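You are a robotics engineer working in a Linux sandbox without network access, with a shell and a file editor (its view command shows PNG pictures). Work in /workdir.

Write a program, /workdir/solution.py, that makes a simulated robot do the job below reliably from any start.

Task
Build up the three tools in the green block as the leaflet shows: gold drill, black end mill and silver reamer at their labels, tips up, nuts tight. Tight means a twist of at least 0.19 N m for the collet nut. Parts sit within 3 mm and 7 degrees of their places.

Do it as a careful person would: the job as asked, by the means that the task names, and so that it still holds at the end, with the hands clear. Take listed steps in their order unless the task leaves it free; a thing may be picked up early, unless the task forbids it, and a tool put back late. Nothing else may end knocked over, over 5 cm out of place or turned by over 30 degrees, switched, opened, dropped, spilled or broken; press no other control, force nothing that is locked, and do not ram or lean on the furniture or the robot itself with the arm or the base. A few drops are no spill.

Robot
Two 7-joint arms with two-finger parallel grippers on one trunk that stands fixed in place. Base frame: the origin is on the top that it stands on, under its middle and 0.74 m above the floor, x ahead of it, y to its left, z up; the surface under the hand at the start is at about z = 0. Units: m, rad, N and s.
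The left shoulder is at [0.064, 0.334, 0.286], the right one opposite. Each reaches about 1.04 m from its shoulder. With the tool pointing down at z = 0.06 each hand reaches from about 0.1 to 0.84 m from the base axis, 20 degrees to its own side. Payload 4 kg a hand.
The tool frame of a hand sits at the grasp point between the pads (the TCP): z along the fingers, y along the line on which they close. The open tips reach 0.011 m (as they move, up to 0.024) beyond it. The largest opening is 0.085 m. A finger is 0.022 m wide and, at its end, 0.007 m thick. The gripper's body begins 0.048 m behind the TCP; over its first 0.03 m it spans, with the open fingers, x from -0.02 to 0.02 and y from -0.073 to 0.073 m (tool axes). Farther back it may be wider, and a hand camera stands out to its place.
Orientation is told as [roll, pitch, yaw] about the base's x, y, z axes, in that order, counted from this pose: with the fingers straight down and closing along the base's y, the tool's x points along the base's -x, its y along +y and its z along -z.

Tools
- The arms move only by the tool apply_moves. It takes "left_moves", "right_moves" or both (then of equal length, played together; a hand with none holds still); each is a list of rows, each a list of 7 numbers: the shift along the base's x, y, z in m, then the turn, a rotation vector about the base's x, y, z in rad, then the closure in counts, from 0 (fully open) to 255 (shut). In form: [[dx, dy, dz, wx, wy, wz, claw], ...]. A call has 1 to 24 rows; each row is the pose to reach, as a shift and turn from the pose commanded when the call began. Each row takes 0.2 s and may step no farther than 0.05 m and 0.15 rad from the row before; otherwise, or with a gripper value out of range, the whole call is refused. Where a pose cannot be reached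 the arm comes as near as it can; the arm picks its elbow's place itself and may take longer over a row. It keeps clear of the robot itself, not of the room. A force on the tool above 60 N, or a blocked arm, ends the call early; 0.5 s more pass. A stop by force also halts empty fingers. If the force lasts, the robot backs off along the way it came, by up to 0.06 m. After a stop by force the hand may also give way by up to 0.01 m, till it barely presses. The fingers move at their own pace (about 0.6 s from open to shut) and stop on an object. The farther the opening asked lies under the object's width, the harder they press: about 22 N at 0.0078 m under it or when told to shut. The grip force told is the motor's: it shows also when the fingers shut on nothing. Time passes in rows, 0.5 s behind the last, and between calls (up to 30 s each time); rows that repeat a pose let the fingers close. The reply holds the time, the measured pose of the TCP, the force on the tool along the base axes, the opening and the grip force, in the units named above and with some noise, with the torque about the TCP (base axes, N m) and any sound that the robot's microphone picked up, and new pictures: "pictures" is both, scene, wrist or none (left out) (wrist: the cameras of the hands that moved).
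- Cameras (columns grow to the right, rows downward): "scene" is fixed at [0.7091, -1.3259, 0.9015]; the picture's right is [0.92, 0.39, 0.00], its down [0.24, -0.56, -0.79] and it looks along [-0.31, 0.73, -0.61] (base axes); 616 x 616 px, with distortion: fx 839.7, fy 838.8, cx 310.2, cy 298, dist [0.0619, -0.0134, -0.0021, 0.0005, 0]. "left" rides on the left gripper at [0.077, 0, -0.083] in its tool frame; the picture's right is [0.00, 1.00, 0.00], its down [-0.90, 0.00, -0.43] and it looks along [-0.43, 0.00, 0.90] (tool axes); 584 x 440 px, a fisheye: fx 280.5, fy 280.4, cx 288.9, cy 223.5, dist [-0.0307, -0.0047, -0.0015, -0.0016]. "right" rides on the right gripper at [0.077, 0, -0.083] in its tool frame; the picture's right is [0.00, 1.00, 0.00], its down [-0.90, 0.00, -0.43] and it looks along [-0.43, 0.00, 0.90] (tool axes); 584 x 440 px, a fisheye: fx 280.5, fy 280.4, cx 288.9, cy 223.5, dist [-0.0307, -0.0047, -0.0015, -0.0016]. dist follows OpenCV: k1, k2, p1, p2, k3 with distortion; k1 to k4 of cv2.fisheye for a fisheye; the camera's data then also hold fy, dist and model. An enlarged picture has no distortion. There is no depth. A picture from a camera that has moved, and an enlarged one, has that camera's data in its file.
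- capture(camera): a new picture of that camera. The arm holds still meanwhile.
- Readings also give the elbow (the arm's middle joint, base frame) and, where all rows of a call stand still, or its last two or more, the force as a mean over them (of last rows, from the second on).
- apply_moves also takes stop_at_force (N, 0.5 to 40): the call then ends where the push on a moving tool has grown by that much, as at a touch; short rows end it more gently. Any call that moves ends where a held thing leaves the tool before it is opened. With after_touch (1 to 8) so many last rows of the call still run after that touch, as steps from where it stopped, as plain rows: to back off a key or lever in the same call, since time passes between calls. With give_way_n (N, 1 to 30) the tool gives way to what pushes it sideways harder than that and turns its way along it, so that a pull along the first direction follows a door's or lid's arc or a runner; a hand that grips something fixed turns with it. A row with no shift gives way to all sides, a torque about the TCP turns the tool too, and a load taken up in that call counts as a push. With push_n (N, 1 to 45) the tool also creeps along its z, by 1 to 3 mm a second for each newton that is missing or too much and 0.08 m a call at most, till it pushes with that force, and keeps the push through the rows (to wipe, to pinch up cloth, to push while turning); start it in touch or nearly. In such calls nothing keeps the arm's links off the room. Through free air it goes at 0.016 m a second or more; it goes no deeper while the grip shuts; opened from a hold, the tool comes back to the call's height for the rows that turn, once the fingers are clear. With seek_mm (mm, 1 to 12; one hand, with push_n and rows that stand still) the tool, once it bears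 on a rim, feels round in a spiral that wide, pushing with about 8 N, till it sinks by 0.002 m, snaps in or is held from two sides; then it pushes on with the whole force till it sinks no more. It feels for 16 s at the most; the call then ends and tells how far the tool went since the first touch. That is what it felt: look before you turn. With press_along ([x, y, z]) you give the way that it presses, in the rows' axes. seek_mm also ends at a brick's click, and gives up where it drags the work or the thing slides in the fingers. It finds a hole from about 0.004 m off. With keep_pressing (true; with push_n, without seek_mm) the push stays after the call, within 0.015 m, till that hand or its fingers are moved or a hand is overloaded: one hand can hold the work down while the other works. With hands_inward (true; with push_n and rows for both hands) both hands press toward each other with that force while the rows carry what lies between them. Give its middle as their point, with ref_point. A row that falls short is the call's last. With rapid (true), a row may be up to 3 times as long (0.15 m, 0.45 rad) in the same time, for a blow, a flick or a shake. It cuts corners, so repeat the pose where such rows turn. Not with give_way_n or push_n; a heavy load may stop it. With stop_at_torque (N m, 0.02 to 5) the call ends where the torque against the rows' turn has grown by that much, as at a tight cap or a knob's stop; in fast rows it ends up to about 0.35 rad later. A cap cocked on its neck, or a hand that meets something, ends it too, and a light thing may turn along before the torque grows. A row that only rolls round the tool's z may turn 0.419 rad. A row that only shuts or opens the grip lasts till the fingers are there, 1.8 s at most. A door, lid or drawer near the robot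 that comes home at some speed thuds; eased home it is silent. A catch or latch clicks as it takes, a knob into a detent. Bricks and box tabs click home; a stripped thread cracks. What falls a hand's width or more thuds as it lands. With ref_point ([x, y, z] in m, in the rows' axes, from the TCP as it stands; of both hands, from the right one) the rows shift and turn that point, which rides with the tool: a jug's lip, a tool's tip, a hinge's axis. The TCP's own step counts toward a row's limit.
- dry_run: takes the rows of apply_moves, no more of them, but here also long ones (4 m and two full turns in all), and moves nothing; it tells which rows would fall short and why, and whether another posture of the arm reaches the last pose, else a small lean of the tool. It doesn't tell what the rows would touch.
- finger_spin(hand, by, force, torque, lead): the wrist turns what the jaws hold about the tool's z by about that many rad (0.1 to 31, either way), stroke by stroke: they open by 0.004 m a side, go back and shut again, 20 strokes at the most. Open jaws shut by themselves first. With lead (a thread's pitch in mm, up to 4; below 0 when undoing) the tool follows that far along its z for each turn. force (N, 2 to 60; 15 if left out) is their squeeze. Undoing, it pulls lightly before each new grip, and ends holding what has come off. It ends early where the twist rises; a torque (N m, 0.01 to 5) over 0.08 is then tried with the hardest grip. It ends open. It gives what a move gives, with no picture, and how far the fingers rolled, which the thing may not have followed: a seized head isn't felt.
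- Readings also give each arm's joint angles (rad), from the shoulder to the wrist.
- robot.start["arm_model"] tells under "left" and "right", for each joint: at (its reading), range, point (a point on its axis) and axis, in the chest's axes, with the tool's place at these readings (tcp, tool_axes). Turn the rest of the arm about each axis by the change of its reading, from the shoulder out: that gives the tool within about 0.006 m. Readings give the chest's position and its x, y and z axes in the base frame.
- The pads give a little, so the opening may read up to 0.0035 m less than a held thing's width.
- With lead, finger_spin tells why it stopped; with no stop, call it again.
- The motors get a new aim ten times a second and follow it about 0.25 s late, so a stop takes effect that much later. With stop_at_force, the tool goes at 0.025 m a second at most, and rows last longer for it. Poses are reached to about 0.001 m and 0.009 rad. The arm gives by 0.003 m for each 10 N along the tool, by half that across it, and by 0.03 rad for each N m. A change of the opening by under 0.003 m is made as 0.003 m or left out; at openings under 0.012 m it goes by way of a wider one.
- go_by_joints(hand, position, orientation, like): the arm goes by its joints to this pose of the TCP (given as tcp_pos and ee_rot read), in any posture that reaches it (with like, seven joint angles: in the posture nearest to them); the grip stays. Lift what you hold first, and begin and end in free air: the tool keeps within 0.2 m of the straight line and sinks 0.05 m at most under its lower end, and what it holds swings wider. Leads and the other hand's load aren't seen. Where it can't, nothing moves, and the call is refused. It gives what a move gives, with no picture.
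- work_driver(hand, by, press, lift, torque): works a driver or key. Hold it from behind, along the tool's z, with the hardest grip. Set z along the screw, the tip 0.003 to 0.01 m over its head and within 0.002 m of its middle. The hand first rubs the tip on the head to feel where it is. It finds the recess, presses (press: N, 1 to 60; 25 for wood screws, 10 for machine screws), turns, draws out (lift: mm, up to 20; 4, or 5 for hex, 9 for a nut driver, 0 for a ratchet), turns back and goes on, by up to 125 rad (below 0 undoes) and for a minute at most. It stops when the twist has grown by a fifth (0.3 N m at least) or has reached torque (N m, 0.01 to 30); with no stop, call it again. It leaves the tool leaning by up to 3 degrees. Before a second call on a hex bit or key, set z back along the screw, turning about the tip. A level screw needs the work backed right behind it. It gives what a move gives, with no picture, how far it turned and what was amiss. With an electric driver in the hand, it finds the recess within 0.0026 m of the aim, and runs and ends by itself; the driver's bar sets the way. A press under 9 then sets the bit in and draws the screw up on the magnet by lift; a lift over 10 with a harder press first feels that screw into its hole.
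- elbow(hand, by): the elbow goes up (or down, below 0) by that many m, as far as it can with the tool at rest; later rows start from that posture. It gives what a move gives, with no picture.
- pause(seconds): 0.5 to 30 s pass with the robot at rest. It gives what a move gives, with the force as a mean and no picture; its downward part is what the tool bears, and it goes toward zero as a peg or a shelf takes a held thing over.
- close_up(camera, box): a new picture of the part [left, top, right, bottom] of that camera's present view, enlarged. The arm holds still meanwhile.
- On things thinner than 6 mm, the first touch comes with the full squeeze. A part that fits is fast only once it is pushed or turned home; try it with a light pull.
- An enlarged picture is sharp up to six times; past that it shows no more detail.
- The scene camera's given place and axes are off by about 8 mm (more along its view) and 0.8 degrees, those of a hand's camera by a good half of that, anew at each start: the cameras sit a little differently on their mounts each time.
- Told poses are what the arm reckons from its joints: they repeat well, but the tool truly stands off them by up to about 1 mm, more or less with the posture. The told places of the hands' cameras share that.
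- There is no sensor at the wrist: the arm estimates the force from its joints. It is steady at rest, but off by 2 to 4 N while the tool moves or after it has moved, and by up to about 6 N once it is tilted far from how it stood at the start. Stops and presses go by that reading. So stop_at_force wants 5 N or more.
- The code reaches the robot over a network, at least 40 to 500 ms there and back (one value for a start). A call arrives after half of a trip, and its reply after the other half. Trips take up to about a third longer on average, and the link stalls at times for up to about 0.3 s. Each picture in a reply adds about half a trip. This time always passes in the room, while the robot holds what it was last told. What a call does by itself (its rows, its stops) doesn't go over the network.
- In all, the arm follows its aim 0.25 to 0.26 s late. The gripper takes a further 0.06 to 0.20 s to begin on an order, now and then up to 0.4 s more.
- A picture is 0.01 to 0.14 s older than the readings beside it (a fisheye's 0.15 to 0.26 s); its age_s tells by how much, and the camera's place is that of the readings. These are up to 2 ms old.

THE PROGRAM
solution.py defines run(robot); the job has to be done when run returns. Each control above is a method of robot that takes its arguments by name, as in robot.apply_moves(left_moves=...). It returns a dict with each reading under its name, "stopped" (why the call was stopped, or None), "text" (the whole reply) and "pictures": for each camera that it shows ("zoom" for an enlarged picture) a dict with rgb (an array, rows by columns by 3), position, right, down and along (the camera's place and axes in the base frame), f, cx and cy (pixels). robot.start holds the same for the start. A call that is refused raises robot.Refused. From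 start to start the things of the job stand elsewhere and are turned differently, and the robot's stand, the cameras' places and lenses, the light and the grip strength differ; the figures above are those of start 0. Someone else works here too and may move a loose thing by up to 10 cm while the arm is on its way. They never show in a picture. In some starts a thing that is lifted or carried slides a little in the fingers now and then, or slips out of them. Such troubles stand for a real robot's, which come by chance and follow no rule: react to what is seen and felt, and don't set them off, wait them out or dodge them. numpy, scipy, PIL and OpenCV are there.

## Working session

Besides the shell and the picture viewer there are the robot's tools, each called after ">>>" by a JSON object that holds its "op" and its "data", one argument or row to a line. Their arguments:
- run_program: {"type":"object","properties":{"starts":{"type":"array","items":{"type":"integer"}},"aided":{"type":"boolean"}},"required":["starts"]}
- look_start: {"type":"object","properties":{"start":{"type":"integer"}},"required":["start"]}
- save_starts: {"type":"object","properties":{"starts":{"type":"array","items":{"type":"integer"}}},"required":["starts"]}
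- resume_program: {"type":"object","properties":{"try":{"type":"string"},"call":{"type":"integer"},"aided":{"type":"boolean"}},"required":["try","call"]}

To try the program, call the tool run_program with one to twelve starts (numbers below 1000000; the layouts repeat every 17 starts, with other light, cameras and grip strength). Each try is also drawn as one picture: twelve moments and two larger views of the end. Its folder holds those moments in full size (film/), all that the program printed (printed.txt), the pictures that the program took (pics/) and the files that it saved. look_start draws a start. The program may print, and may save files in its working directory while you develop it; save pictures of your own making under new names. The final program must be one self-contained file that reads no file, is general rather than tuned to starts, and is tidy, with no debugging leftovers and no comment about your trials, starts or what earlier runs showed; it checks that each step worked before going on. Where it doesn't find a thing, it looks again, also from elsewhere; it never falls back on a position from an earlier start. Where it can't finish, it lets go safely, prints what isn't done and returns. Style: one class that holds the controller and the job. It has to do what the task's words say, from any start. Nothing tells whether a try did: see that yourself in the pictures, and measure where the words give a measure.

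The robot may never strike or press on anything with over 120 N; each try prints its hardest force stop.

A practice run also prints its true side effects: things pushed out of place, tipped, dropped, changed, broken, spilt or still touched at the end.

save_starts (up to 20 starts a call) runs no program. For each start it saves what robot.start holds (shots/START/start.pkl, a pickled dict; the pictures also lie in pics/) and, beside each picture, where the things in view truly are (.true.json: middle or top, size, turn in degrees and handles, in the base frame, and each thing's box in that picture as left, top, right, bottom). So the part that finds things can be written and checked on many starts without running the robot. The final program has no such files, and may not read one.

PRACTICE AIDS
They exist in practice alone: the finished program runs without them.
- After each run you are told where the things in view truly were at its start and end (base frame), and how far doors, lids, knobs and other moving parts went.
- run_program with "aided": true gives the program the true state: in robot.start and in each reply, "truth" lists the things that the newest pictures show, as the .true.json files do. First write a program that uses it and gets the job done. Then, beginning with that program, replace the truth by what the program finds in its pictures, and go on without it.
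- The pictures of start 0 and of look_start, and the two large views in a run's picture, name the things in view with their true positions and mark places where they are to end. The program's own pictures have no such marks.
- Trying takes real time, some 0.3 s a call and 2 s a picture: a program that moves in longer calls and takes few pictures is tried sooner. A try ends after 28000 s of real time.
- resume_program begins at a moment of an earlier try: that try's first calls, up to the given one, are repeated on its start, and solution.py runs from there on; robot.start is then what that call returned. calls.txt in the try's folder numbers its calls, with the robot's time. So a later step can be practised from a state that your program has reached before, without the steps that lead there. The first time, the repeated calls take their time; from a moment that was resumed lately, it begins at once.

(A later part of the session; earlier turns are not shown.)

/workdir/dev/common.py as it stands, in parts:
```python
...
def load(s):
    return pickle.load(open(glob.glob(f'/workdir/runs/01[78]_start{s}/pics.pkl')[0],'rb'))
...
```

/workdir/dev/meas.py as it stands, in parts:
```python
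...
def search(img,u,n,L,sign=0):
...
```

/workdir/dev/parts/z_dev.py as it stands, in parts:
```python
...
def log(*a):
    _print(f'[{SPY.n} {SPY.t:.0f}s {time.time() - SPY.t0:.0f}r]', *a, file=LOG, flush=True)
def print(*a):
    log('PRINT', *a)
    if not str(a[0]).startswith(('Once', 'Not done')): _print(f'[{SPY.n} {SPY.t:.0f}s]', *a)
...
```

```bash
cd /workdir/dev; cat parts/z_dev.py; cat cfg.py; cat ../build.sh; cat f.sh; cat ed.py; ls; ls ..
```

```text
# ================================================================ DEV ONLY
import pickle, time, resource, glob, os
np.set_printoptions(precision=4, suppress=True, linewidth=200)
CFG = {}
exec(open('/workdir/dev/cfg.py').read(), CFG)
NAME = {'collet chuck': 'chuck', 'collet': 'collet', 'collet nut': 'nut', 'twist drill': 'drill', 'end mill': 'mill', 'reamer': 'reamer'}
LOG = open('log.txt', 'w')
_print = print
class Spy:
    def __init__(s, robot): s.r = robot; s.start = robot.start; s.Refused = robot.Refused; s.n = s.m = 0; s.aided = 'truth' in robot.start; s.t = robot.start.get('time', 0); s.truth = []; s.t0 = time.time(); s.np = 0
    def __getattr__(s, name):
        def f(**k):
            s.n += 1
            if s.t > CFG.get('LIMIT', 1600) or s.n > CFG.get('CALLS', 1e9): raise KeyboardInterrupt('dev limit')
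            try: r = getattr(s.r, name)(**k)
            except s.Refused as e: log('REFUSED', name, str(e)[:60], *[np.round(k[a], 2) for a in ('position', 'orientation', 'like') if a in k]); raise
            s.t = r.get('time', s.t); s.m += 1
            if r.get('pictures'): s.truth = r.get('truth') or []; s.np += 1
            if name == 'dry_run':
                if 'every row' not in r['text']: log('  dry:', r['text'][:400].replace('\n', '|'))
            elif name not in ('capture', 'close_up'):
                odd = [l for l in r['text'].split('\n') if not l.startswith(('time', 'left_', 'right_', 'chest', 'left joints allow', 'right joints allow'))]
                h = 'left' if 'left_moves' in k or k.get('hand') == 'left' else 'right'
                o = {a: b for a, b in k.items() if not a.endswith('moves') and a not in ('hand', 'position', 'orientation', 'like')}
                if 'like' in k: o = f"off {1e3 * np.linalg.norm(np.subtract(k['position'], r[h + '_tcp_pos'])):.1f} dq {np.abs(np.subtract(k['like'], r[h + '_joint angles'])).max():.2f}"
                log('   ', name[:5], len(k.get(h + '_moves', [])), o or '', np.array(r[h + '_tcp_pos']), np.array(r[h + '_ee_rot']), 'F', np.array(r[h + '_ft_force']), 'Tz', r[h + '_torque'][2], 'w', r[h + '_gripper_width'], r[h + '_gripper_force'], 'q', np.round(r[h + '_joint angles'], 2), '|'.join(odd)[:400])
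            return r
        return f
def log(*a):
    _print(f'[{SPY.n} {SPY.t:.0f}s {time.time() - SPY.t0:.0f}r]', *a, file=LOG, flush=True)
def print(*a):
    log('PRINT', *a)
    if not str(a[0]).startswith(('Once', 'Not done')): _print(f'[{SPY.n} {SPY.t:.0f}s]', *a)
def err(p):
    T = [t for t in SPY.truth if t['name'] in NAME and (NAME[t['name']] == p.kind or p.kind in LABELS and NAME[t['name']] in LABELS)]
    s = f'{p.kind} mid {middle_of(p)} tilt {np.degrees(np.arccos(np.clip(p.axis[2], -1, 1))):.1f} score {p.score:.2f}'
    if T:
        t = min(T, key=lambda t: np.linalg.norm(middle_of(p) - t['centre']))
        s += f" ERR {np.round(1e3 * (middle_of(p) - t['centre']), 1)} true tilt {t['tilt']}"
        s += f" yaw {t['yaw']}"
    return s
def shot(v, parts, tag):
    im = v.rgb.copy()
    for p in parts:
        sight = unit(v.eye - p.foot - p.axis * length_of(p.kind) * .7); st = int(round(np.degrees(np.arccos(sight @ p.axis)) / 4))
        X = contours(p.kind, p.hidden, 64)[st][0] @ frame_along(p.axis, sight).T + p.foot
        for k, u in enumerate(project(v, X)): cv2.circle(im, (int(u[0] * 16), int(u[1] * 16)), 20, (255, 0, 0) if k < 64 else (0, 255, 255), -1, cv2.LINE_AA, 4)
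    cv2.putText(im, f'{SPY.n} {tag} ' + ' '.join(f'{p.score:.2f}' for p in parts[:1]), (5, 30), 0, 1, (255, 255, 0), 2)
    Image.fromarray(im).save(f'o_{SPY.n:04d}_{tag}.jpg', quality=85)
_settle = settle
def settle(p, views):
    r = _settle(p, views); LAST.append(r); return r
LAST = []
class Dev(ToolBuilder):
    def close_up(J, *a):
        J.view = super().close_up(*a); return J.view
    def view_of(J, P):
        v = super().view_of(P)
        if CFG.get('KEEP'):
            pickle.dump(dict(P, rgb=cv2.imencode('.png', P['rgb'])[1], pose=J.pose(), width=J.reading('gripper_width'), mount=J.mount, truth=SPY.truth, held=J.held and {k: x for k, x in vars(J.held).items() if k != 'view'}), open(f'v_{SPY.n:04d}.pkl', 'wb'))
        return v
    def set_fixtures(J, *a):
        J.places = a; log('fixtures', J.block, J.mount, a); super().set_fixtures(*a)
    def build(J):
        try: super().build()
        except Exception:
            import traceback; log(traceback.format_exc()); raise
    def read_labels(J):
        r = super().read_labels(); log('labels', [(s.x, s.cutter) for s in J.sockets], len(r)); return r
    def inspect(J, kinds, point, reach, least):
        n, c = len(J.loose), SPY.n; LAST.clear(); super().inspect(kinds, point, reach, least)
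        if SPY.n > c:
            best = sorted(LAST, key=lambda p: -p.score)
            log('inspect', kinds[:2], point, '->', err(J.loose[-1]) if len(J.loose) > n else 'NOTHING', [(p.kind, round(float(p.score), 2)) for p in best[:3]])
            shot(J.view, J.loose[n:] or best[:1], 'insp' if len(J.loose) > n else 'none')
    def take_stock(J):
        try: super().take_stock()
        except LookupError:
            if 'UNFOUND' in CFG: CFG['UNFOUND'](J, globals())
            raise
        log('stock', [(p.kind, p.foot.round(3)) for p in J.loose], 'MB', resource.getrusage(0).ru_maxrss // 1024)
    def take(J, part, socket=None):
        log('take', err(part), 'socket', socket and socket.x); r = super().take(part, socket)
        if r: log('taken', J.taken_from, 'held', J.held.foot, J.held.axis)
        if r and 'DROP' in CFG: CFG['DROP'](J, globals(), socket)
        return r
    def follow(J, path, **o):
        if o.get('stop_at_force') == 9 and LAST and not getattr(J, 'turning', 0): log('hover', err(LAST[-1])); shot(J.view, LAST[-1:], 'hover')
        return super().follow(path, **o)
    def come_round(J, *a):
        J.turning = 1
        try: r = super().come_round(*a)
        finally: J.turning = 0
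        log('stroke', len(r), r[0], r[-1, 5]); return r
    def lower(J, goal):
        if J.held and SPY.aided:
            p = moved(J.held, tool_axes(J.pose()), J.pose()[:3]); v = J.close_up(middle_of(p), .07); log('dead', err(p)); shot(v, [p], 'held')
        r = super().lower(goal)
        if J.held: log('lowered', moved(J.held, tool_axes(J.pose()), J.pose()[:3]).foot, r)
        return r
    def twist_along(J, poses):
        r = super().twist_along(poses); log('twist', r.round(3)); return r
    def sighting(J, name, socket, heights):
        p, V = super().sighting(name, socket, heights); log('sight', err(p), 'foot', p.foot[2].round(4), 'axis off', (1e3 * (J.axis_of(socket) - on_bench(J.block, [socket.x, 0, 0]))).round(1), 'views', [np.arccos(unit(v.eye - middle_of(p))[2]).round(2) for v in V])
        for k, v in enumerate(V): shot(v, [p], f'sight{k}')
        return p, V
    def next_step(J):
        step = super().next_step()
        if J.block is not None and hasattr(J, 'places') and not J.held:
            strip = lambda p: p and dict(vars(p))
            pickle.dump(dict(block=J.block, mount=J.mount, places=J.places, hand=J.hand, told=J.camera.told, cam={k: x for k, x in vars(J.camera).items() if k in ('focal', 'centre', 'fisheye')}, opening=J.opening, readings={k: x for k, x in J.readings.items() if k != 'pictures'},
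                             loose=[strip(p) for p in J.loose], sockets=[dict(vars(s), stack=[strip(p) for p in s.stack]) for s in J.sockets], known=J.stock_known, strewn=J.strewn, lost=strip(J.lost), unseated=strip(J.unseated)), open(f'state_{SPY.m:04d}.pkl', 'wb'))
        if step: log('=====', SPY.m, getattr(step, 'func', step).__name__, [(x.x, J.due(x)) for x in getattr(step, 'args', ())])
        if CFG.get('EXP') and J.stock_known: return CFG['EXP'](J, globals())
        if step and 'UNTIL' in CFG and CFG['UNTIL'](J): return None
        return step
    def choose_hand(J):
        if not CFG.get('STATE'): super().choose_hand(); return log('hand', J.hand, J.block)
        S = pickle.load(open(CFG['STATE'], 'rb')); SPY.n = SPY.m = int(CFG['STATE'][-8:-4])
        J.readings = {**S['readings'], **J.readings}; J.block, J.mount, J.hand, J.opening = S['block'], S['mount'], S['hand'], S['opening']; J.shoulder = SHOULDERS[J.hand]
        def part(p):
            if p: p = SimpleNamespace(**p); p.grip = getattr(p, 'grip', KINDS[p.kind].grips[is_lying(p)]); return p
        J.loose = [part(p) for p in S['loose']]; J.sockets = [SimpleNamespace(**dict(s, stack=[part(p) for p in s['stack']])) for s in S['sockets']]; J.stock_known = S.get('known', True); J.strewn = S.get('strewn', False); J.lost = part(S.get('lost')); J.unseated = part(S.get('unseated'))
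        J.camera = SimpleNamespace(told=S['told'], seen=np.ones((440, 584)), **S['cam']); set_mount(J.camera, J.mount); J.set_fixtures(*S['places'])
        if 'HOOK' in CFG: CFG['HOOK'](J, globals())
def run(robot):
    global SPY
    SPY = Spy(robot)
    for f, more in CFG.get('STATES', {}).items():
        R = pickle.load(open(f, 'rb'))['readings']
        if abs(R['time'] - robot.start.get('time', -99)) < 25 and all(np.abs(np.subtract(R[k], robot.start.get(k, R[k]))).max() < .02 for k in ('left_joint angles', 'right_joint angles')): CFG.update(more, STATE=f)
    try: Dev(SPY).run()
    except BaseException:
        import traceback; log(traceback.format_exc()); print('CRASH', traceback.format_exc()[-300:])
    print('real', round(time.time() - SPY.t0), 'pics', SPY.np, 'MB', resource.getrusage(0).ru_maxrss // 1024)
KEEP=1
LIMIT=3200
STATES={}
import numpy as np
DONE=set()
def DROP(J,G,socket):
    if socket is None: return
    rnd=np.random.default_rng(int(abs(J.mount[0])*1e7)+len(DONE))
    k=J.held.kind; key=(k,socket.x)
    pick=np.random.default_rng(int(abs(J.mount[0])*1e7)).integers(3)
    if key in DONE or not (k in G['LABELS'] or (k,socket.x)==(('collet','nut','collet')[pick],-0.095)): return
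    DONE.add(key)
    for _ in range(5):
        goal=J.pose(); goal[:2]+=rnd.uniform(0,.95)*(J.axis_of(socket)-goal[:3])[:2]+rnd.normal(0,.015,2); goal[2]+=rnd.uniform(0.01,.04)
        if J.travel(goal): break
    G['log']('DROP',k,J.pose())
    part,J.held=J.held,None
    J.grip(G['width_of'](part)+0.012); J.held=part; J.grip(0)
def UNFOUND(J,G):
    from types import SimpleNamespace
    T={}
    for shift in [(0,0)]:
        _v=J.view_of
        def spy(P):
            for t in G['SPY'].truth:
                if t['name'] in G['NAME']: T[tuple(np.round(t['centre'],2))]=t
            return _v(P)
        J.view_of=spy; J.survey(shift); del J.view_of
    for t in T.values():
        if min([np.linalg.norm(G['middle_of'](p)-t['centre']) for p in J.known_parts()]+[1])>.008:
            G['log']('UNFOUND',t); V=[]
            for _ in range(3):
                v=J.look_at(np.array(t['centre']),.086,earlier=V)
                if v: V.append(v); G['shot'](v,[],'unfound')
#!/bin/bash
cd /workdir
if [ "$1" = final ]; then cat dev/parts/[a-e]_*.py > solution.py; else cat dev/parts/[a-e]_*.py dev/parts/z_dev.py > solution.py; fi
python3 -c "import ast;ast.parse(open('solution.py').read())" && wc -l solution.py
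#!/bin/bash
# f.sh run from to width
awk -v a=$2 -v b=$3 '{n=substr($1,2)+0} n>=a&&n<=b' /workdir/runs/$1/log.txt | grep -vE "\] +(apply|go_by)" | sed -E 's/ [0-9]+r\]/]/; s/np.float64//g; s/ +/ /g; s/\[ /[/g; s/ \]/]/g' | grep -vE "fixtures|stock|REFUSED|=====|NOTHING" | grep -vE "inspect.*(nut|collet|chuck|drill|mill|reamer) mid.*true tilt 0 " | cut -c1-${4:-150}
class Ed:
    def __init__(e,f): e.f='/workdir/dev/'+f; e.s=open(e.f).read()
    def rep(e,a,b):
        assert e.s.count(a)>=1,a
        e.s=e.s.replace(a,b); return e
    def block(e,start,end,new):
        a=e.s.index(start); b=e.s.index(end,a+1) if end else len(e.s); e.s=e.s[:a]+new+e.s[b:]; return e
    def save(e): open(e.f,'w').write(e.s)
__pycache__
c1.py
c2.py
c3.py
c4.py
cal.pkl
cands.pkl
cands.py
cands2.py
cfg.py
common.py
cut.py
cuts.pkl
ds.pkl
ds.py
ds2.py
e1.py
e2.py
e3.py
ed.py
f.sh
f1.py
f2.py
f3.py
f4.py
f5.py
feat.pkl
feat.py
feat2.pkl
feat2.py
feat3.py
fin.py
fix.pkl
lay.py
lg.sh
lib.py
m1.py
m2.py
m3.py
m4.py
mc.py
meas.py
mock.py
nuts.pkl
o1.txt
o2.txt
p1.py
p10.py
p11.py
p12.py
p13.py
p14.py
p2.py
p3.py
p4.py
p5.py
p6.py
p7.py
p8.py
p9.py
parts
pl2.py
plan.py
q.py
q2.py
q3.py
q4.py
q5.py
q6.py
r1.py
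r2.py
r3.py
r4.py
r5.py
r6.py
r7.py
rep.py
s1.py
s2.py
s3.py
s4.py
st.py
surv.py
t1.py
t10.py
t11.py
t12.py
t13.py
t14.py
t2.py
t3.py
t4.py
t5.py
t6.py
t7.py
t8.py
t9.py
t_cal.py
t_cal2.py
t_motion.py
t_post.py
v1.py
x0.npy
build.sh
dev
mont.py
pics
runs
shots
show.sh
solution.py
start0
```

```bash
cd /workdir/dev; cat > h1.py <<'EOF'
import glob,pickle,numpy as np,os
from scipy.spatial.transform import Rotation as R
np.set_printoptions(precision=1,suppress=True,linewidth=200)
for d in sorted(glob.glob('../runs/03[234]_start*')):
    S=sorted(glob.glob(d+'/state_*.pkl'))
    if not S: continue
    out=[];seen=set()
    first=None
    for f in S:
        s=pickle.load(open(f,'rb'))
        if first is None: first=[p['foot'] for p in s['loose'] if p['kind'] in('drill','mill','reamer') and p['hidden']]
        pl=s['places'][0]; k=tuple(pl.round(5))
        if k in seen: continue
        seen.add(k)
        M=R.from_rotvec([0,0,pl[2]]).as_matrix()
        loc=np.array([((x-pl*[1,1,0])@M)[:2] for x in first])*1e3
        if len(loc): 
            e=loc-np.c_[0*loc[:,0],np.round(loc[:,1]/72)*72]
            out.append(np.linalg.norm(e,axis=1).max())
    print(os.path.basename(d),len(first),np.array(out))
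EOF
python3 h1.py; ls ../runs | tail -12
```

```text
034_start102 3 [1.6 1.8 1.  1.5 1.2 1.5]
034_start110 3 [2.6 1.6 2.6 1.7 2.  2.  1.4 1.8 1.8 1.5 1.6 1.9 2.1 1.1 1.6 2.  1.9 1.4]
034_start120 3 [0.8 1.7 2.7 1.7]
034_start203 3 [3.6]
034_start207 3 [1.9 1.2 1.8 1.5 2.1 1.9 1.8]
034_start208 3 [1.4 3.  1.4 1.2 1.4 3.  0.9 1.7 1.4 3.  0.8 1.5]
034_start209 3 [0.6 1.6 0.9 1.1 1.5]
034_start213 3 [2.9 1.1 1.2]
033_start118
033_start119
033_start120
033_start121
034_start102
034_start110
034_start120
034_start203
034_start207
034_start208
034_start209
034_start213
```

```bash
cd /workdir/dev; grep -h "sight collet" ../runs/03[234]_start*/log.txt | grep ERR | sed -E 's/.*ERR//' | cut -c1-140 | head -40; echo; ./f.sh 034_start208 0 2000 170 | grep -nE "lowered|dead|PRINT|sight" | sed -n 1,70p
```

```text
 [0.4 0.4 0.3] true tilt 0 yaw 64.0 foot 0.0888 axis off [ 0.7 -0.1  0. ] views [np.float64(0.44), np.float64(0.6)]
 [-0.9 -0.2  0.8] true tilt 0 yaw -143.0 foot 0.0893 axis off [-0.7 -0.2  0. ] views [np.float64(0.57), np.float64(0.6)]
 [-0.5 -0.   0.5] true tilt 0 yaw 107.0 foot 0.089 axis off [-0.5  0.6  0. ] views [np.float64(0.69), np.float64(0.6)]
 [-0.6 -0.4 -0.3] true tilt 0 yaw 63.0 foot 0.0882 axis off [0.5 0.8 0. ] views [np.float64(0.42), np.float64(0.62)]
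 [-0.5 -0.7  0.8] true tilt 0 yaw 105.0 foot 0.0893 axis off [-1.2  0.6  0. ] views [np.float64(1.07), np.float64(0.58)]
 [-1.2 -0.6  1.6] true tilt 0 yaw 51.0 foot 0.0902 axis off [ 0.2 -0.   0. ] views [np.float64(0.06), np.float64(0.59)]
 [-1.   0.6  0.5] true tilt 0 yaw -2.0 foot 0.089 axis off [0.4 0.2 0. ] views [np.float64(0.46), np.float64(0.59)]
 [-1.5  0.   1. ] true tilt 0 yaw 64.0 foot 0.0895 axis off [-0.7 -0.   0. ] views [np.float64(0.7), np.float64(0.63)]
 [-1.7  0.1 -0.4] true tilt 0 yaw 171.0 foot 0.0881 axis off [-1.3 -0.6  0. ] views [np.float64(0.02), np.float64(0.62)]
 [-0.3 -0.9  0.3] true tilt 0 yaw 180.0 foot 0.0888 axis off [-0.2  0.1  0. ] views [np.float64(0.7), np.float64(0.6)]
 [66.3 66.3 -4.4] true tilt 0 yaw 180.0 foot 0.0841 axis off [-0.2 -0.6  0. ] views [np.float64(0.58), np.float64(0.58)]
 [66.3 66.  -2.9] true tilt 0 yaw 180.0 foot 0.0856 axis off [-0.2 -0.6  0. ] views [np.float64(0.58), np.float64(0.59)]
 [-0.1 -0.5  0.6] true tilt 0 yaw 178.0 foot 0.0891 axis off [-0.9 -0.5  0. ] views [np.float64(0.94), np.float64(0.6)]
 [ 0.1 -0.5  0.8] true tilt 0 yaw 178.0 foot 0.0893 axis off [-0.9 -0.5  0. ] views [np.float64(0.6), np.float64(0.6)]
 [-0.8 -0.9 -0.8] true tilt 0 yaw -129.0 foot 0.0877 axis off [-0.1  2.2  0. ] views [np.float64(0.01), np.float64(0.42)]
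 [-0.7 -0.7  0.8] true tilt 0 yaw -68.0 foot 0.0893 axis off [-0.6  0.6  0. ] views [np.float64(0.46), np.float64(0.6)]
 [ 0.3 -0.   1.3] true tilt 0 yaw -108.0 foot 0.0898 axis off [-0.7  0.4  0. ] views [np.float64(0.69), np.float64(0.6)]
 [ 0.9 -1.  -0.6] true tilt 0 yaw -169.0 foot 0.0879 axis off [1.2 0.1 0. ] views [np.float64(0.04), np.float64(0.59)]
 [-0.2 -1.2  0.6] true tilt 0 yaw 118.0 foot 0.0891 axis off [ 0.4 -0.   0. ] views [np.float64(0.47), np.float64(0.6)]
 [-0.2 -1.3  0.7] true tilt 0 yaw 56.0 foot 0.0892 axis off [-0.7  2.7  0. ] views [np.float64(0.02), np.float64(0.61)]
 [ 0.1 -0.6  1.2] true tilt 0 yaw -93.0 foot 0.0898 axis off [-0.6  0.1  0. ] views [np.float64(0.13), np.float64(0.61)]
 [-0.3  0.1 -0.1] true tilt 0 yaw -80.0 foot 0.0884 axis off [-0.4 -0.1  0. ] views [np.float64(0.47), np.float64(0.62)]
 [1.  0.7 0.1] true tilt 0 yaw -157.0 foot 0.0886 axis off [ 0.9 -0.7  0. ] views [np.float64(0.47), np.float64(0.62)]
 [0.5 0.1 0.2] true tilt 0 yaw -95.0 foot 0.0887 axis off [ 0.1 -0.7  0. ] views [np.float64(0.72), np.float64(0.62)]

7:[72 151s] dead chuck mid [0.2617 -0.3047 0.1868] tilt 0.2 score 0.43 ERR [-1.3 -0.7 -0.2] true tilt 1 yaw 172.0
8:[73 159s] lowered [0.2606 -0.3042 0.0246] True
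10:[87 189s] sight chuck mid [0.261 -0.3044 0.0641] tilt 0.8 score 0.73 ERR [-1. -0.4 1.1] true tilt 0 yaw 135.0 foot 0.0152 axis off [0. 0. 0.] views [(0.48), (0.58)]
14:[98 211s] dead chuck mid [0.1941 -0.2377 0.1879] tilt 0.2 score 0.43 ERR [-0.9 -0.7 -0.1] true tilt 0 yaw 82.0
15:[99 219s] lowered [0.1944 -0.2379 0.0209] True
17:[120 267s] sight chuck mid [0.1942 -0.2375 0.0637] tilt 0.7 score 0.71 ERR [-0.8 -0.5 0.7] true tilt 0 yaw -45.0 foot 0.0147 axis off [0. 0. 0.] views [(0.55), (0.42)]
25:[139 322s] PRINT Once more: the fingers touched something on their way to the chuck.
31:[202 461s] dead chuck mid [0.563 -0.4852 0.1871] tilt 0.2 score 0.40 ERR [-0. 1.8 4.1] true tilt 0 yaw 56.0
32:[203 470s] lowered [0.563 -0.485 0.0042] True
36:[219 500s] dead chuck mid [0.3289 -0.372 0.1875] tilt 0.2 score 0.42 ERR [-0.1 0. 0.5] true tilt 1 yaw 61.0
37:[220 508s] lowered [0.3276 -0.3707 0.021] True
39:[237 553s] sight chuck mid [0.3293 -0.3712 0.0638] tilt 0.6 score 0.63 ERR [0.3 -0.2 0.8] true tilt 0 yaw -45.0 foot 0.0149 axis off [0. 0. 0.] views [(0.39), (0.57)]
43:[250 577s] dead collet mid [0.2611 -0.3045 0.1552] tilt 0.3 score 0.57 ERR [0.1 0.5 0.2] true tilt 0 yaw -68.0
44:[251 584s] lowered [0.261 -0.3035 0.0925] False
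45:[256 592s] sight collet mid [0.2613 -0.3047 0.1068] tilt 0.7 score 0.60 ERR [-0.7 -0.7 0.8] true tilt 0 yaw -68.0 foot 0.0893 axis off [-0.6 0.6 0.] views [(0.46), (0.6)]
50:[267 618s] PRINT Once more: the collet has slipped out of the fingers.
55:[322 737s] dead collet mid [0.1937 -0.2371 0.1551] tilt 0.4 score 0.56 ERR [-1.3 -1.1 0.1] true tilt 2 yaw -107.0
56:[323 743s] lowered [0.1926 -0.2377 0.0958] False
57:[328 751s] sight collet mid [0.1943 -0.237 0.1073] tilt 1.1 score 0.50 ERR [0.3 -0. 1.3] true tilt 0 yaw -108.0 foot 0.0898 axis off [-0.7 0.4 0.] views [(0.69), (0.6)]
66:[388 885s] dead collet mid [0.3296 -0.3716 0.1554] tilt 0.3 score 0.37 ERR [0.6 -0.6 -0.6] true tilt 1 yaw -167.0
67:[389 891s] lowered [0.3302 -0.3712 0.0949] False
68:[394 899s] sight collet mid [0.3299 -0.372 0.1054] tilt 0.5 score 0.66 ERR [0.9 -1. -0.6] true tilt 0 yaw -169.0 foot 0.0879 axis off [1.2 0.1 0.] views [(0.04), (0.59)]
73:[405 922s] PRINT Once more: the mill has slipped out of the fingers.
84:[495 1140s] dead mill mid [0.4715 -0.3948 0.1394] tilt 90.0 score 0.86 ERR [-0.5 1.2 0.4] true tilt 90 yaw -150.0
85:[496 1149s] lowered [0.4898 -0.4241 0.0051] True
89:[514 1190s] dead mill mid [0.261 -0.3038 0.1808] tilt 0.1 score 0.69 ERR [-1. 1.2 -2.2] true tilt 1 yaw 133.0
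90:[515 1197s] lowered [0.2608 -0.3039 0.0862] False
91:[520 1210s] sight mill mid [0.2614 -0.3043 0.1229] tilt 1.0 score 0.74 ERR [-0.6 0.7 -0.1] true tilt 0 yaw 133.0 foot 0.0879 axis off [-0.7 0.7 0.] views [(0.06), (0.58)]
96:[530 1232s] PRINT Once more: the drill has slipped out of the fingers.
101:[580 1338s] dead drill mid [0.1921 -0.2368 0.1837] tilt 0.4 score 0.69 ERR [1.1 0.2 -1.3] true tilt 1 yaw 111.0
102:[581 1341s] lowered [0.1929 -0.2382 0.1215] True
103:[584 1344s] dead drill mid [0.192 -0.2366 0.1839] tilt 0.2 score 0.69 ERR [1. -0.6 -1.1] true tilt 2 yaw 111.0
104:[585 1348s] lowered [0.1916 -0.2378 0.1218] True
105:[588 1350s] dead drill mid [0.1927 -0.2382 0.1834] tilt 0.1 score 0.69 ERR [1.7 -0.2 -1.6] true tilt 2 yaw 111.0
106:[589 1354s] lowered [0.1922 -0.2393 0.1217] True
107:[592 1357s] dead drill mid [0.1936 -0.2358 0.1845] tilt 0.1 score 0.69 ERR [1.6 -0.8 -1.5] true tilt 2 yaw 111.0
108:[593 1360s] lowered [0.194 -0.2372 0.1215] True
109:[596 1363s] dead drill mid [0.1915 -0.238 0.1839] tilt 0.3 score 0.69 ERR [1.5 -1. -1.1] true tilt 3 yaw 111.0
110:[597 1367s] lowered [0.1904 -0.2382 0.1216] True
111:[600 1370s] dead drill mid [0.1937 -0.2384 0.1835] tilt 0.3 score 0.69 ERR [1.7 -1.4 -1.5] true tilt 4 yaw 111.0
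112:[601 1373s] lowered [0.1949 -0.2391 0.1213] True
113:[604 1376s] dead drill mid [0.1922 -0.235 0.1834] tilt 0.1 score 0.69 ERR [2.2 -1. -1.6] true tilt 5 yaw 111.0
114:[605 1380s] lowered [0.1926 -0.2368 0.1215] True
115:[608 1383s] dead drill mid [0.191 -0.2388 0.1845] tilt 0.3 score 0.69 ERR [3. -1.8 -1.5] true tilt 6 yaw 111.0
116:[609 1386s] lowered [0.1917 -0.2397 0.1213] True
117:[612 1389s] dead drill mid [0.1944 -0.237 0.1837] tilt 0.3 score 0.69 ERR [3.4 -2. -1.3] true tilt 7 yaw 111.0
118:[613 1393s] lowered [0.1949 -0.2365 0.1212] True
119:[616 1396s] dead drill mid [0.1896 -0.2359 0.1836] tilt 0.4 score 0.69 ERR [2.6 -1.9 -1.4] true tilt 8 yaw 111.0
120:[617 1400s] lowered [0.1908 -0.2359 0.1172] True
121:[623 1409s] sight drill mid [0.1946 -0.2371 0.1254] tilt 0.8 score 0.43 ERR [-67.4 67.9 2.4] true tilt 0 yaw 133.0 foot 0.0874 axis off [-1.8 0.3 0.] views [(0.08), (0.42
122:[626 1417s] sight drill mid [0.1939 -0.2369 0.1249] tilt 0.2 score 0.21 ERR [-68.1 68.1 1.9] true tilt 0 yaw 133.0 foot 0.0869 axis off [-1.8 0.3 0.] views [(0.42), (0.57
123:[626 1417s] PRINT Once more: the drill does not show in its place.
144:[791 1824s] dead drill mid [0.4866 -0.4005 0.1395] tilt 90.1 score 0.57 ERR [-0.4 1.5 -0.5] true tilt 90 yaw -30.0
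145:[792 1834s] lowered [0.4675 -0.4335 0.005] False
149:[808 1869s] dead drill mid [0.1935 -0.2349 0.1837] tilt 0.2 score 0.72 ERR [-0.5 0.1 0.7] true tilt 0 yaw 78.0
150:[809 1872s] lowered [0.1939 -0.234 0.1235] True
151:[812 1875s] dead drill mid [0.1932 -0.2341 0.1836] tilt 0.2 score 0.72 ERR [-1.8 -0.1 0.6] true tilt 0 yaw 78.0
152:[813 1879s] lowered [0.1936 -0.2344 0.1232] True
153:[816 1882s] dead drill mid [0.1937 -0.2363 0.1834] tilt 0.2 score 0.72 ERR [-1.3 0.7 0.4] true tilt 2 yaw 79.0
154:[817 1885s] lowered [0.1946 -0.2356 0.123] True
155:[820 1888s] dead drill mid [0.1953 -0.2339 0.1833] tilt 0.2 score 0.72 ERR [-1.7 1.1 0.3] true tilt 3 yaw 78.0
156:[821 1891s] lowered [0.1947 -0.2329 0.123] True
157:[824 1894s] dead drill mid [0.1928 -0.2354 0.1832] tilt 0.3 score 0.72 ERR [-2.2 1.6 0.2] true tilt 4 yaw 78.0
158:[825 1898s] lowered [0.1925 -0.2353 0.1229] True
159:[828 1901s] dead drill mid [0.1952 -0.2359 0.1837] tilt 0.1 score 0.72 ERR [-2.8 1.1 -0.3] true tilt 6 yaw 78.0
160:[829 1904s] lowered [0.1963 -0.2362 0.123] True
161:[832 1907s] dead drill mid [0.1942 -0.2331 0.1845] tilt 0.1 score 0.72 ERR [-2.8 1.9 -0.5] true tilt 7 yaw 78.0
162:[833 1910s] lowered [0.1928 -0.2326 0.1227] True
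163:[836 1914s] dead drill mid [0.1937 -0.2362 0.184] tilt 0.1 score 0.72 ERR [-4.3 2.8 -1.] true tilt 9 yaw 78.0
164:[837 1917s] lowered [0.1927 -0.237 0.1225] True
```

```bash
cd /workdir/dev; cat > h2.py <<'EOF'
import glob,re,os,numpy as np
from scipy.spatial.transform import Rotation as R
np.set_printoptions(precision=1,suppress=True,linewidth=200)
num=lambda s:np.array([float(x) for x in re.findall(r'-?\d+\.?\d*(?:e-?\d+)?',s)])
for d in sorted(glob.glob('../runs/03[234]_start*')):
    L=open(d+'/log.txt').read().split('\n'); out=[];cur=None;errs=[];first=None
    for l in L:
        if ' fixtures ' in l:
            a=re.findall(r'array\(\[(.*?)\]\)',l); pl=num(a[0])
        if ' stock ' in l:
            P=[(k,num(v)) for k,v in re.findall(r"\('(\w+)', array\(\[(.*?)\]\)\)",l)]
            if first is None: first=[v for k,v in P if k in('drill','mill','reamer')]
            M=R.from_rotvec([0,0,pl[2]]).as_matrix()
            loc=np.array([((x-pl*[1,1,0])@M)[:2] for x in first])*1e3
            e=loc-np.c_[0*loc[:,0],np.round(loc[:,1]/72)*72]; errs.append(np.linalg.norm(e,axis=1).max())
        if '] take ' in l: kind=l.split()[4]
        if '] taken ' in l:
            ax=num(re.findall(r'\[(.*?)\]',l)[-1]); cur=[kind,int(np.degrees(np.arctan2(ax[0],-ax[2]))),[]]; out.append(cur)
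        if 'lowered' in l: cur[2].append(round(num(re.findall(r'\[(.*?)\]',l)[-1])[2]*1e3))
    print(os.path.basename(d)[:3],os.path.basename(d)[9:],np.array(errs)[:5],' '.join(f'{k[0]}{a}:{",".join(map(str,z))}' for k,a,z in out if k in('drill','mill','reamer') and z and z[0]>50), '| others multi:',[(k,z) for k,a,z in out if k not in('drill','mill','reamer') and len(z)>1])
EOF
python3 h2.py; du -sh ../runs; df -h /workdir | tail -1
```

```text
7.6G	../runs
/dev/vda        252G  9.2G   72G  12% /Traceback (most recent call last):
  File "/workdir/dev/h2.py", line 6, in <module>
    L=open(d+'/log.txt').read().split('\n'); out=[];cur=None;errs=[];first=None
      ~~~~^^^^^^^^^^^^^^
FileNotFoundError: [Errno 2] No such file or directory: '../runs/032_start100/log.txt'
```

```bash
cd /workdir/dev; ls ../runs/032_start100 ../runs/033_start110 | head -20; ls ../runs/*/log.txt | wc -l; sed -i "s#'../runs/03\[234\]_start\*'#'../runs/0[23]*_start*'#; s#^    L=open#    if not os.path.exists(d+'/log.txt'): continue\n    L=open#" h2.py; python3 h2.py 2>&1 | cut -c1-260
```

```text
../runs/032_start100:
calls.txt
film
film.png
pics
printed.txt
solution.py

../runs/033_start110:
calls.txt
film
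film.png
pics
printed.txt
solution.py
53
020 1 []  | others multi: []
021 1 []  | others multi: []
023 1 [0.4 2.2]  | others multi: []
023 3 [0.8]  | others multi: []
024 0 [1.7]  | others multi: []
024 10 [0.7 1.8 1.9]  | others multi: []
024 2 [2.9]  | others multi: []
024 4 [1.8]  | others multi: []
024 5 [1.2]  | others multi: []
024 6 [2.1 2.1]  | others multi: []
024 7 [1.]  | others multi: []
024 9 [3.1 3.9]  | others multi: []
025 5 []  | others multi: []
026 11 [2.2 2.2] m0:88 d0:89 r0:88 | others multi: []
026 14 [2.3] m0:122,88 d0:88 r0:88 | others multi: []
026 15 [2.3 2.3 2.4 2.3 2.3]  | others multi: []
026 21 [2.4]  | others multi: []
026 22 [2.6] m0:88 d0:121,122,88 r0:88 | others multi: []
026 26 [3.5 3.5 2.1] m0:88 d0:88 r0:88 | others multi: []
026 27 [1.6 2.8] m0:88 d0:88 r0:88 | others multi: []
026 8 [2.6]  | others multi: []
027 0 [1.2]  | others multi: []
027 1 [1.6]  | others multi: []
027 12 [1.5]  | others multi: []
027 13 [1.4]  | others multi: []
027 3 [1.8]  | others multi: []
027 6 [2.3]  | others multi: []
028 0 [1.5]  | others multi: []
028 1 [2.1]  | others multi: []
028 14 [3.]  | others multi: []
028 2 []  | others multi: []
028 7 [1.3]  | others multi: []
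028 8 [3.3]  | others multi: []
029 14 []  | others multi: []
031 11 [3.6] m0:88 d0:88 r0:88 | others multi: []
031 15 [2.4] m0:88 d0:123,88 r0:89 | others multi: []
031 21 [2.8 1.7] m0:88 d9:122,88 r0:88 | others multi: []
031 26 [3.3 3.  2.5 2.3] m0:88 d40:123,88 r0:122,88 | others multi: []
031 37 [3.  2.7 2.2 1.5] m0:89 d-9:88 r-19:88 | others multi: []
031 38 [3.4 2.4 1.1 1.1 1.9] m0:89 d10:88 r0:88 | others multi: []
031 39 [2.3 2.5 1.8 1.9] m0:88 d0:88 r0:94 | others multi: []
031 43 [1.1 2.9 1.3] m0:121,88 d0:88 r0:88 | others multi: []
031 44 [1.4 3. ] m0:88 d0:88 r0:88 | others multi: []
031 50 [1.4] m0:122,88 d-10:88 r-19:88 | others multi: []
034 102 [1.9 2.3 1.2 2.  1.6] m-59:98 d0:86 r0:86 | others multi: []
034 110 [2.8 1.3 2.3 1.9 1.8] m39:87 d0:86 r0:86 | others multi: []
034 120 [1.1 1.7 2.6 2.1] m0:103 d0:104 | others multi: []
034 203 [4.2]  | others multi: []
034 207 [1.8 1.4 2.1 1.8 2.3] m0:86 d0:86 r40:90 | others multi: []
034 208 [1.7 3.  1.9 1.7 1.6] m40:86 d39:122,122,122,122,122,121,122,121,121,117 d-50:124,123,123,123,123,123,123,122,118 | others multi: []
034 209 [1.  2.3 1.6 1.5 2.1] m0:86 d0:86 r0:104 | others multi: []
034 213 [2.8 1.  1.1] m0:104 | others multi: []
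```

```bash
cd /workdir/dev; cat > h3.py <<'EOF'
import glob,re,os,numpy as np
from scipy.spatial.transform import Rotation as R
np.set_printoptions(precision=1,suppress=True,linewidth=200)
num=lambda s:np.array([float(x) for x in re.findall(r'-?\d+\.?\d*(?:e-?\d+)?',s)])
rows=[]
for d in sorted(glob.glob('../runs/0[23]*_start*')):
    if not os.path.exists(d+'/log.txt'): continue
    L=open(d+'/log.txt').read().split('\n'); C=[]; fresh=False; pend=None
    for l in L:
        B=re.findall(r'\[(.*?)\]',l)
        if 'sight collet' in l and 'ERR' in l:
            m,e=num(B[1]),num(B[2])
            if np.abs(e).max()<5: C.append((m[:2]*1e3,e[:2]))
        if '] taken ' in l: ax=num(B[-1]); lean=int(np.degrees(np.arctan2(ax[0],-ax[2]))); fresh=True
        if ('] apply' in l or '] go_by' in l):
            try: rot=num(B[2])
            except Exception: pass
        if re.search(r'dead (drill|mill|reamer)',l) and 'ERR' in l and fresh and C:
            fresh=False
            m,e=num(B[1]),num(B[2])
            if m[2]<.16 or np.abs(e[:2]).max()>6: continue
            c=min(C,key=lambda c:np.linalg.norm(c[0]-m[:2]*1e3))
            if np.linalg.norm(c[0]-m[:2]*1e3)>8: continue
            M=R.from_rotvec([0,0,rot[2]]).as_matrix()[:2,:2]
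            w=(m[:2]*1e3-e[:2])-(c[0]-c[1]); wo=c[1]-e[:2]
            pend=[os.path.basename(d),lean,w@M,wo@M,e[:2]@M,c[1]@M,l.split('true tilt')[1].split()[0]]
        if 'lowered' in l and pend:
            print(*pend,'IN' if num(B[-1])[2]<.11 else 'RIM'); rows.append(pend); pend=None
W=np.array([r[2] for r in rows if abs(r[1])<25]);WO=np.array([r[3] for r in rows if abs(r[1])<25])
print(len(W),'with',W.mean(0),W.std(0),np.sqrt((W**2).sum(1).mean()),'without',WO.mean(0),WO.std(0),np.sqrt((WO**2).sum(1).mean()))
EOF
python3 h3.py
```

```text
Traceback (most recent call last):
  File "/workdir/dev/h3.py", line 24, in <module>
    M=R.from_rotvec([0,0,rot[2]]).as_matrix()[:2,:2]
                         ^^^
NameError: name 'rot' is not defined
```

```bash
cd /workdir/dev; grep -m3 -E "apply|go_by" ../runs/034_start208/log.txt; sed -i "s/if ('\] apply' in l or '\] go_by' in l):/if re.search(r'\\\\] +(apply|go_by)',l):/; s/try: rot=num(B\[2\])/try: rot=num([b for b in B[1:] if len(num(b))==3][2 if 'press_along' in l else 1])/" h3.py; python3 h3.py
```

```text
[2 3s 5r]     go_by 0 off 0.8 dq 0.02 [ 0.364  -0.6418  0.299 ] [-0.096  0.159  1.14 ] F [-0.8  1.5 -0.3] Tz 0.03 w 0.0852 0.1 q [-0.73  0.22 -0.02  1.65  0.14  1.14 -1.34] 
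[3 6s 7r]     go_by 0 off 0.1 dq 0.02 [ 0.5507 -0.4776  0.2443] [0.004 0.346 2.358] F [-0.8  0.2 -0.1] Tz 0.11 w 0.0852 0.1 q [-0.16  0.35  0.02  1.7   0.26  0.82 -0.76] 
[5 11s 16r]     go_by 0 off 0.2 dq 0.01 [ 0.6124 -0.5506  0.2442] [-0.002  0.351  1.052] F [-0.5  2.6 -0.9] Tz 0.31 w 0.0852 0.0 q [-0.21  0.82 -0.    0.88  0.34  1.56 -1.9 ] 
026_start11 0 [ 0.7 -0.7] [ 0.6 -1. ] [0.2 0.5] [ 0.8 -0.5] 0 IN
026_start11 0 [0. 0.] [-0.2 -0.1] [0. 0.] [-0.2 -0.1] 0 IN
026_start11 0 [1.4 0.2] [ 0.4 -0.3] [-0.6 -0.2] [-0.2 -0.5] 0 IN
026_start14 0 [0.7 1.2] [0.6 0.7] [-0.8 -0. ] [-0.2  0.7] 0 RIM
026_start14 0 [0.9 1.1] [0.7 0.8] [ 0.  -0.5] [0.8 0.3] 0 IN
026_start14 0 [ 0.8 -0.6] [ 0.2 -0.5] [0.1 0.4] [ 0.4 -0.1] 0 IN
026_start22 0 [1.1 0.9] [1.2 1. ] [-1.2 -0.5] [0.  0.5] 0 IN
026_start22 0 [ 0.7 -0.7] [ 0.8 -0.5] [-0.4  0.2] [ 0.4 -0.3] 0 RIM
026_start22 0 [ 0.3 -1. ] [ 0.2 -0.8] [-0.4  0.5] [-0.2 -0.3] 0 IN
026_start26 0 [1.2 0.7] [1.4 0.3] [-0.9 -0.2] [0.6 0.2] 0 IN
026_start26 0 [-0.1 -1. ] [-0.5 -0.4] [-0.1  0.2] [-0.6 -0.1] 0 IN
026_start26 0 [0.1 1. ] [0.2 0.2] [-0.4 -0.1] [-0.2  0.1] 0 IN
026_start27 0 [0. 0.] [0.4 0. ] [-0.2  0.7] [0.1 0.7] 0 IN
026_start27 0 [0. 0.] [ 0.  -0.2] [0.2 0.6] [0.3 0.4] 0 IN
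026_start27 0 [0.7 0.7] [-0.4  0.5] [ 0.7 -0.1] [0.4 0.4] 0 IN
031_start11 0 [ 0.7 -0.7] [ 0.7 -0.6] [-0.1 -0. ] [ 0.6 -0.6] 0 IN
031_start11 0 [ 1.2 -0.7] [ 0.5 -0.4] [-0.8 -0. ] [-0.3 -0.4] 0 IN
031_start11 0 [1.4 0.2] [-0.  -0.6] [0.1 0.3] [ 0.  -0.3] 0 IN
031_start15 0 [1.6 1.1] [0.8 1.3] [-0.9 -0.1] [-0.1  1.2] 0 IN
031_start15 0 [1.  0.3] [0.7 0.1] [-0.2  0.1] [0.5 0.2] 0 RIM
031_start15 0 [-0.2  1.4] [0.5 0.3] [ 0.1 -0.2] [0.6 0.1] 0 IN
031_start21 0 [-0.8  0.6] [-0.5  0.3] [ 0.2 -0.1] [-0.3  0.2] 0 IN
031_start21 9 [1.9 0.5] [1.9 0.8] [-1.8  0.1] [0.1 0.9] 0 RIM
031_start21 0 [-0.6 -0.8] [-0.4 -0.9] [-0.4  0.4] [-0.8 -0.5] 0 IN
031_start26 0 [-0. -0.] [0.3 0.2] [-0.7  0.2] [-0.4  0.4] 1 IN
031_start26 40 [0.3 1. ] [0.9 0.1] [-0.4 -0.2] [ 0.5 -0.1] 0 RIM
031_start26 0 [-1.9 -0.5] [-0.7 -0.4] [0.1 0.1] [-0.6 -0.3] 0 RIM
031_start37 0 [1.2 0.7] [1.2 0.5] [-1.1 -0.1] [0.1 0.4] 0 IN
031_start37 -9 [ 1.  -0.1] [0.7 0. ] [-0.9 -0.1] [-0.2 -0.1] 0 IN
031_start37 -19 [ 0.8 -0.6] [ 1.1 -0.5] [-0.9  0.4] [ 0.2 -0.1] 0 IN
031_start38 0 [-1.4 -0. ] [-0.2  0.4] [-0.1  0.3] [-0.4  0.6] 0 IN
031_start38 10 [-0.3  1. ] [0.6 1. ] [-0.4 -0.1] [0.2 0.9] 0 IN
031_start38 0 [-1.4 -0.2] [ 0.7 -0.2] [-0.6  0.3] [0.1 0.2] 0 IN
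031_start39 0 [1.  0.3] [1.2 0.9] [-0.4 -0.7] [0.8 0.2] 0 IN
031_start39 0 [0. 0.] [0.5 0.4] [-0.4 -0.4] [ 0.1 -0.1] 0 IN
031_start39 0 [ 0. -0.] [ 0.1 -0.1] [-0.8  0.6] [-0.7  0.5] 0 IN
031_start43 0 [0.1 1. ] [-0.1  0.7] [ 0.  -1.1] [-0.1 -0.4] 0 RIM
031_start43 0 [-1.  -0.3] [-0.6  0.7] [-1.1  0.9] [-1.6  1.5] 0 IN
031_start43 0 [-1.7  1.4] [-0.9  0.9] [ 1.3 -0.2] [0.4 0.7] 0 IN
031_start44 0 [ 1.4 -0. ] [ 1.2 -0.4] [-0.8  0.1] [ 0.4 -0.2] 1 IN
031_start44 0 [0. 0.] [ 0.  -0.3] [-0.8  0.5] [-0.7  0.2] 0 IN
031_start44 0 [ 0.7 -0.7] [ 0.5 -0.4] [-1.8  0.2] [-1.3 -0.1] 0 IN
031_start50 0 [ 1.  -0.1] [ 1.4 -0.7] [-0.3  0.9] [1.1 0.2] 0 RIM
031_start50 -10 [ 1.  -0.3] [ 0.6 -0.1] [ 0.4 -0.6] [ 1.1 -0.7] 0 IN
031_start50 -19 [ 1.3 -0.5] [0.6 0.6] [ 0.5 -0.6] [1.1 0.1] 0 IN
034_start102 -59 [1.3 0.5] [-0.1 -1.2] [0.3 0.6] [ 0.2 -0.5] 1 IN
034_start102 0 [0.3 1.4] [0. 1.] [ 0.6 -0.3] [0.6 0.7] 0 IN
034_start102 0 [-1.4 -0. ] [-1.  -0.3] [1.3 0.6] [0.4 0.4] 0 IN
034_start110 39 [0.6 0.8] [0.7 0.6] [-0.7  0.1] [0.  0.7] 0 IN
034_start110 0 [0. 0.] [-0.6 -0. ] [ 0.  -0.6] [-0.6 -0.7] 0 IN
034_start110 0 [0.3 1. ] [ 0.2 -0.1] [1.1 0.3] [1.3 0.3] 0 IN
034_start120 0 [-0.8 -0.6] [-1.3 -1. ] [ 1.3 -0.2] [ 0.1 -1.2] 0 IN
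034_start120 0 [-1.3  0.5] [-0.7 -0.3] [-0.6 -0.3] [-1.4 -0.6] 0 IN
034_start207 0 [-0.7 -0.7] [-0.9  0.8] [0.5 0.1] [-0.4  0.8] 0 IN
034_start207 0 [-0.8  0.6] [-0.5  0.7] [ 0.7 -0.2] [0.2 0.5] 0 IN
034_start207 40 [1.4 0.3] [0.9 0.4] [ 0.3 -0.1] [1.2 0.3] 1 IN
034_start208 40 [1.  0.3] [1.8 0.8] [-0.9 -1.3] [ 0.9 -0.5] 1 IN
034_start208 39 [2.1 2.1] [0.4 0.7] [-0.6 -0.9] [-0.2 -0.2] 1 RIM
034_start208 -50 [ 1.4 -1.4] [-0.6 -0.5] [0.4 0.3] [-0.2 -0.2] 0 RIM
034_start209 0 [0. 0.] [-0.6 -0.7] [ 1.1 -0.4] [ 0.5 -1.1] 0 IN
034_start209 0 [-0.1  1. ] [-0.5  1.8] [ 0.5 -0.5] [0.1 1.3] 0 IN
034_start209 0 [-1.9 -1.2] [-0.9 -0.5] [0.3 0.3] [-0.6 -0.2] 0 IN
034_start213 0 [0. 0.] [0.2 0.2] [-0.2 -0.5] [ 0.1 -0.3] 1 IN
56 with [0.2 0.1] [0.9 0.7] 1.187734939165425 without [0.2 0.1] [0.7 0.6] 0.9656603957913983
```

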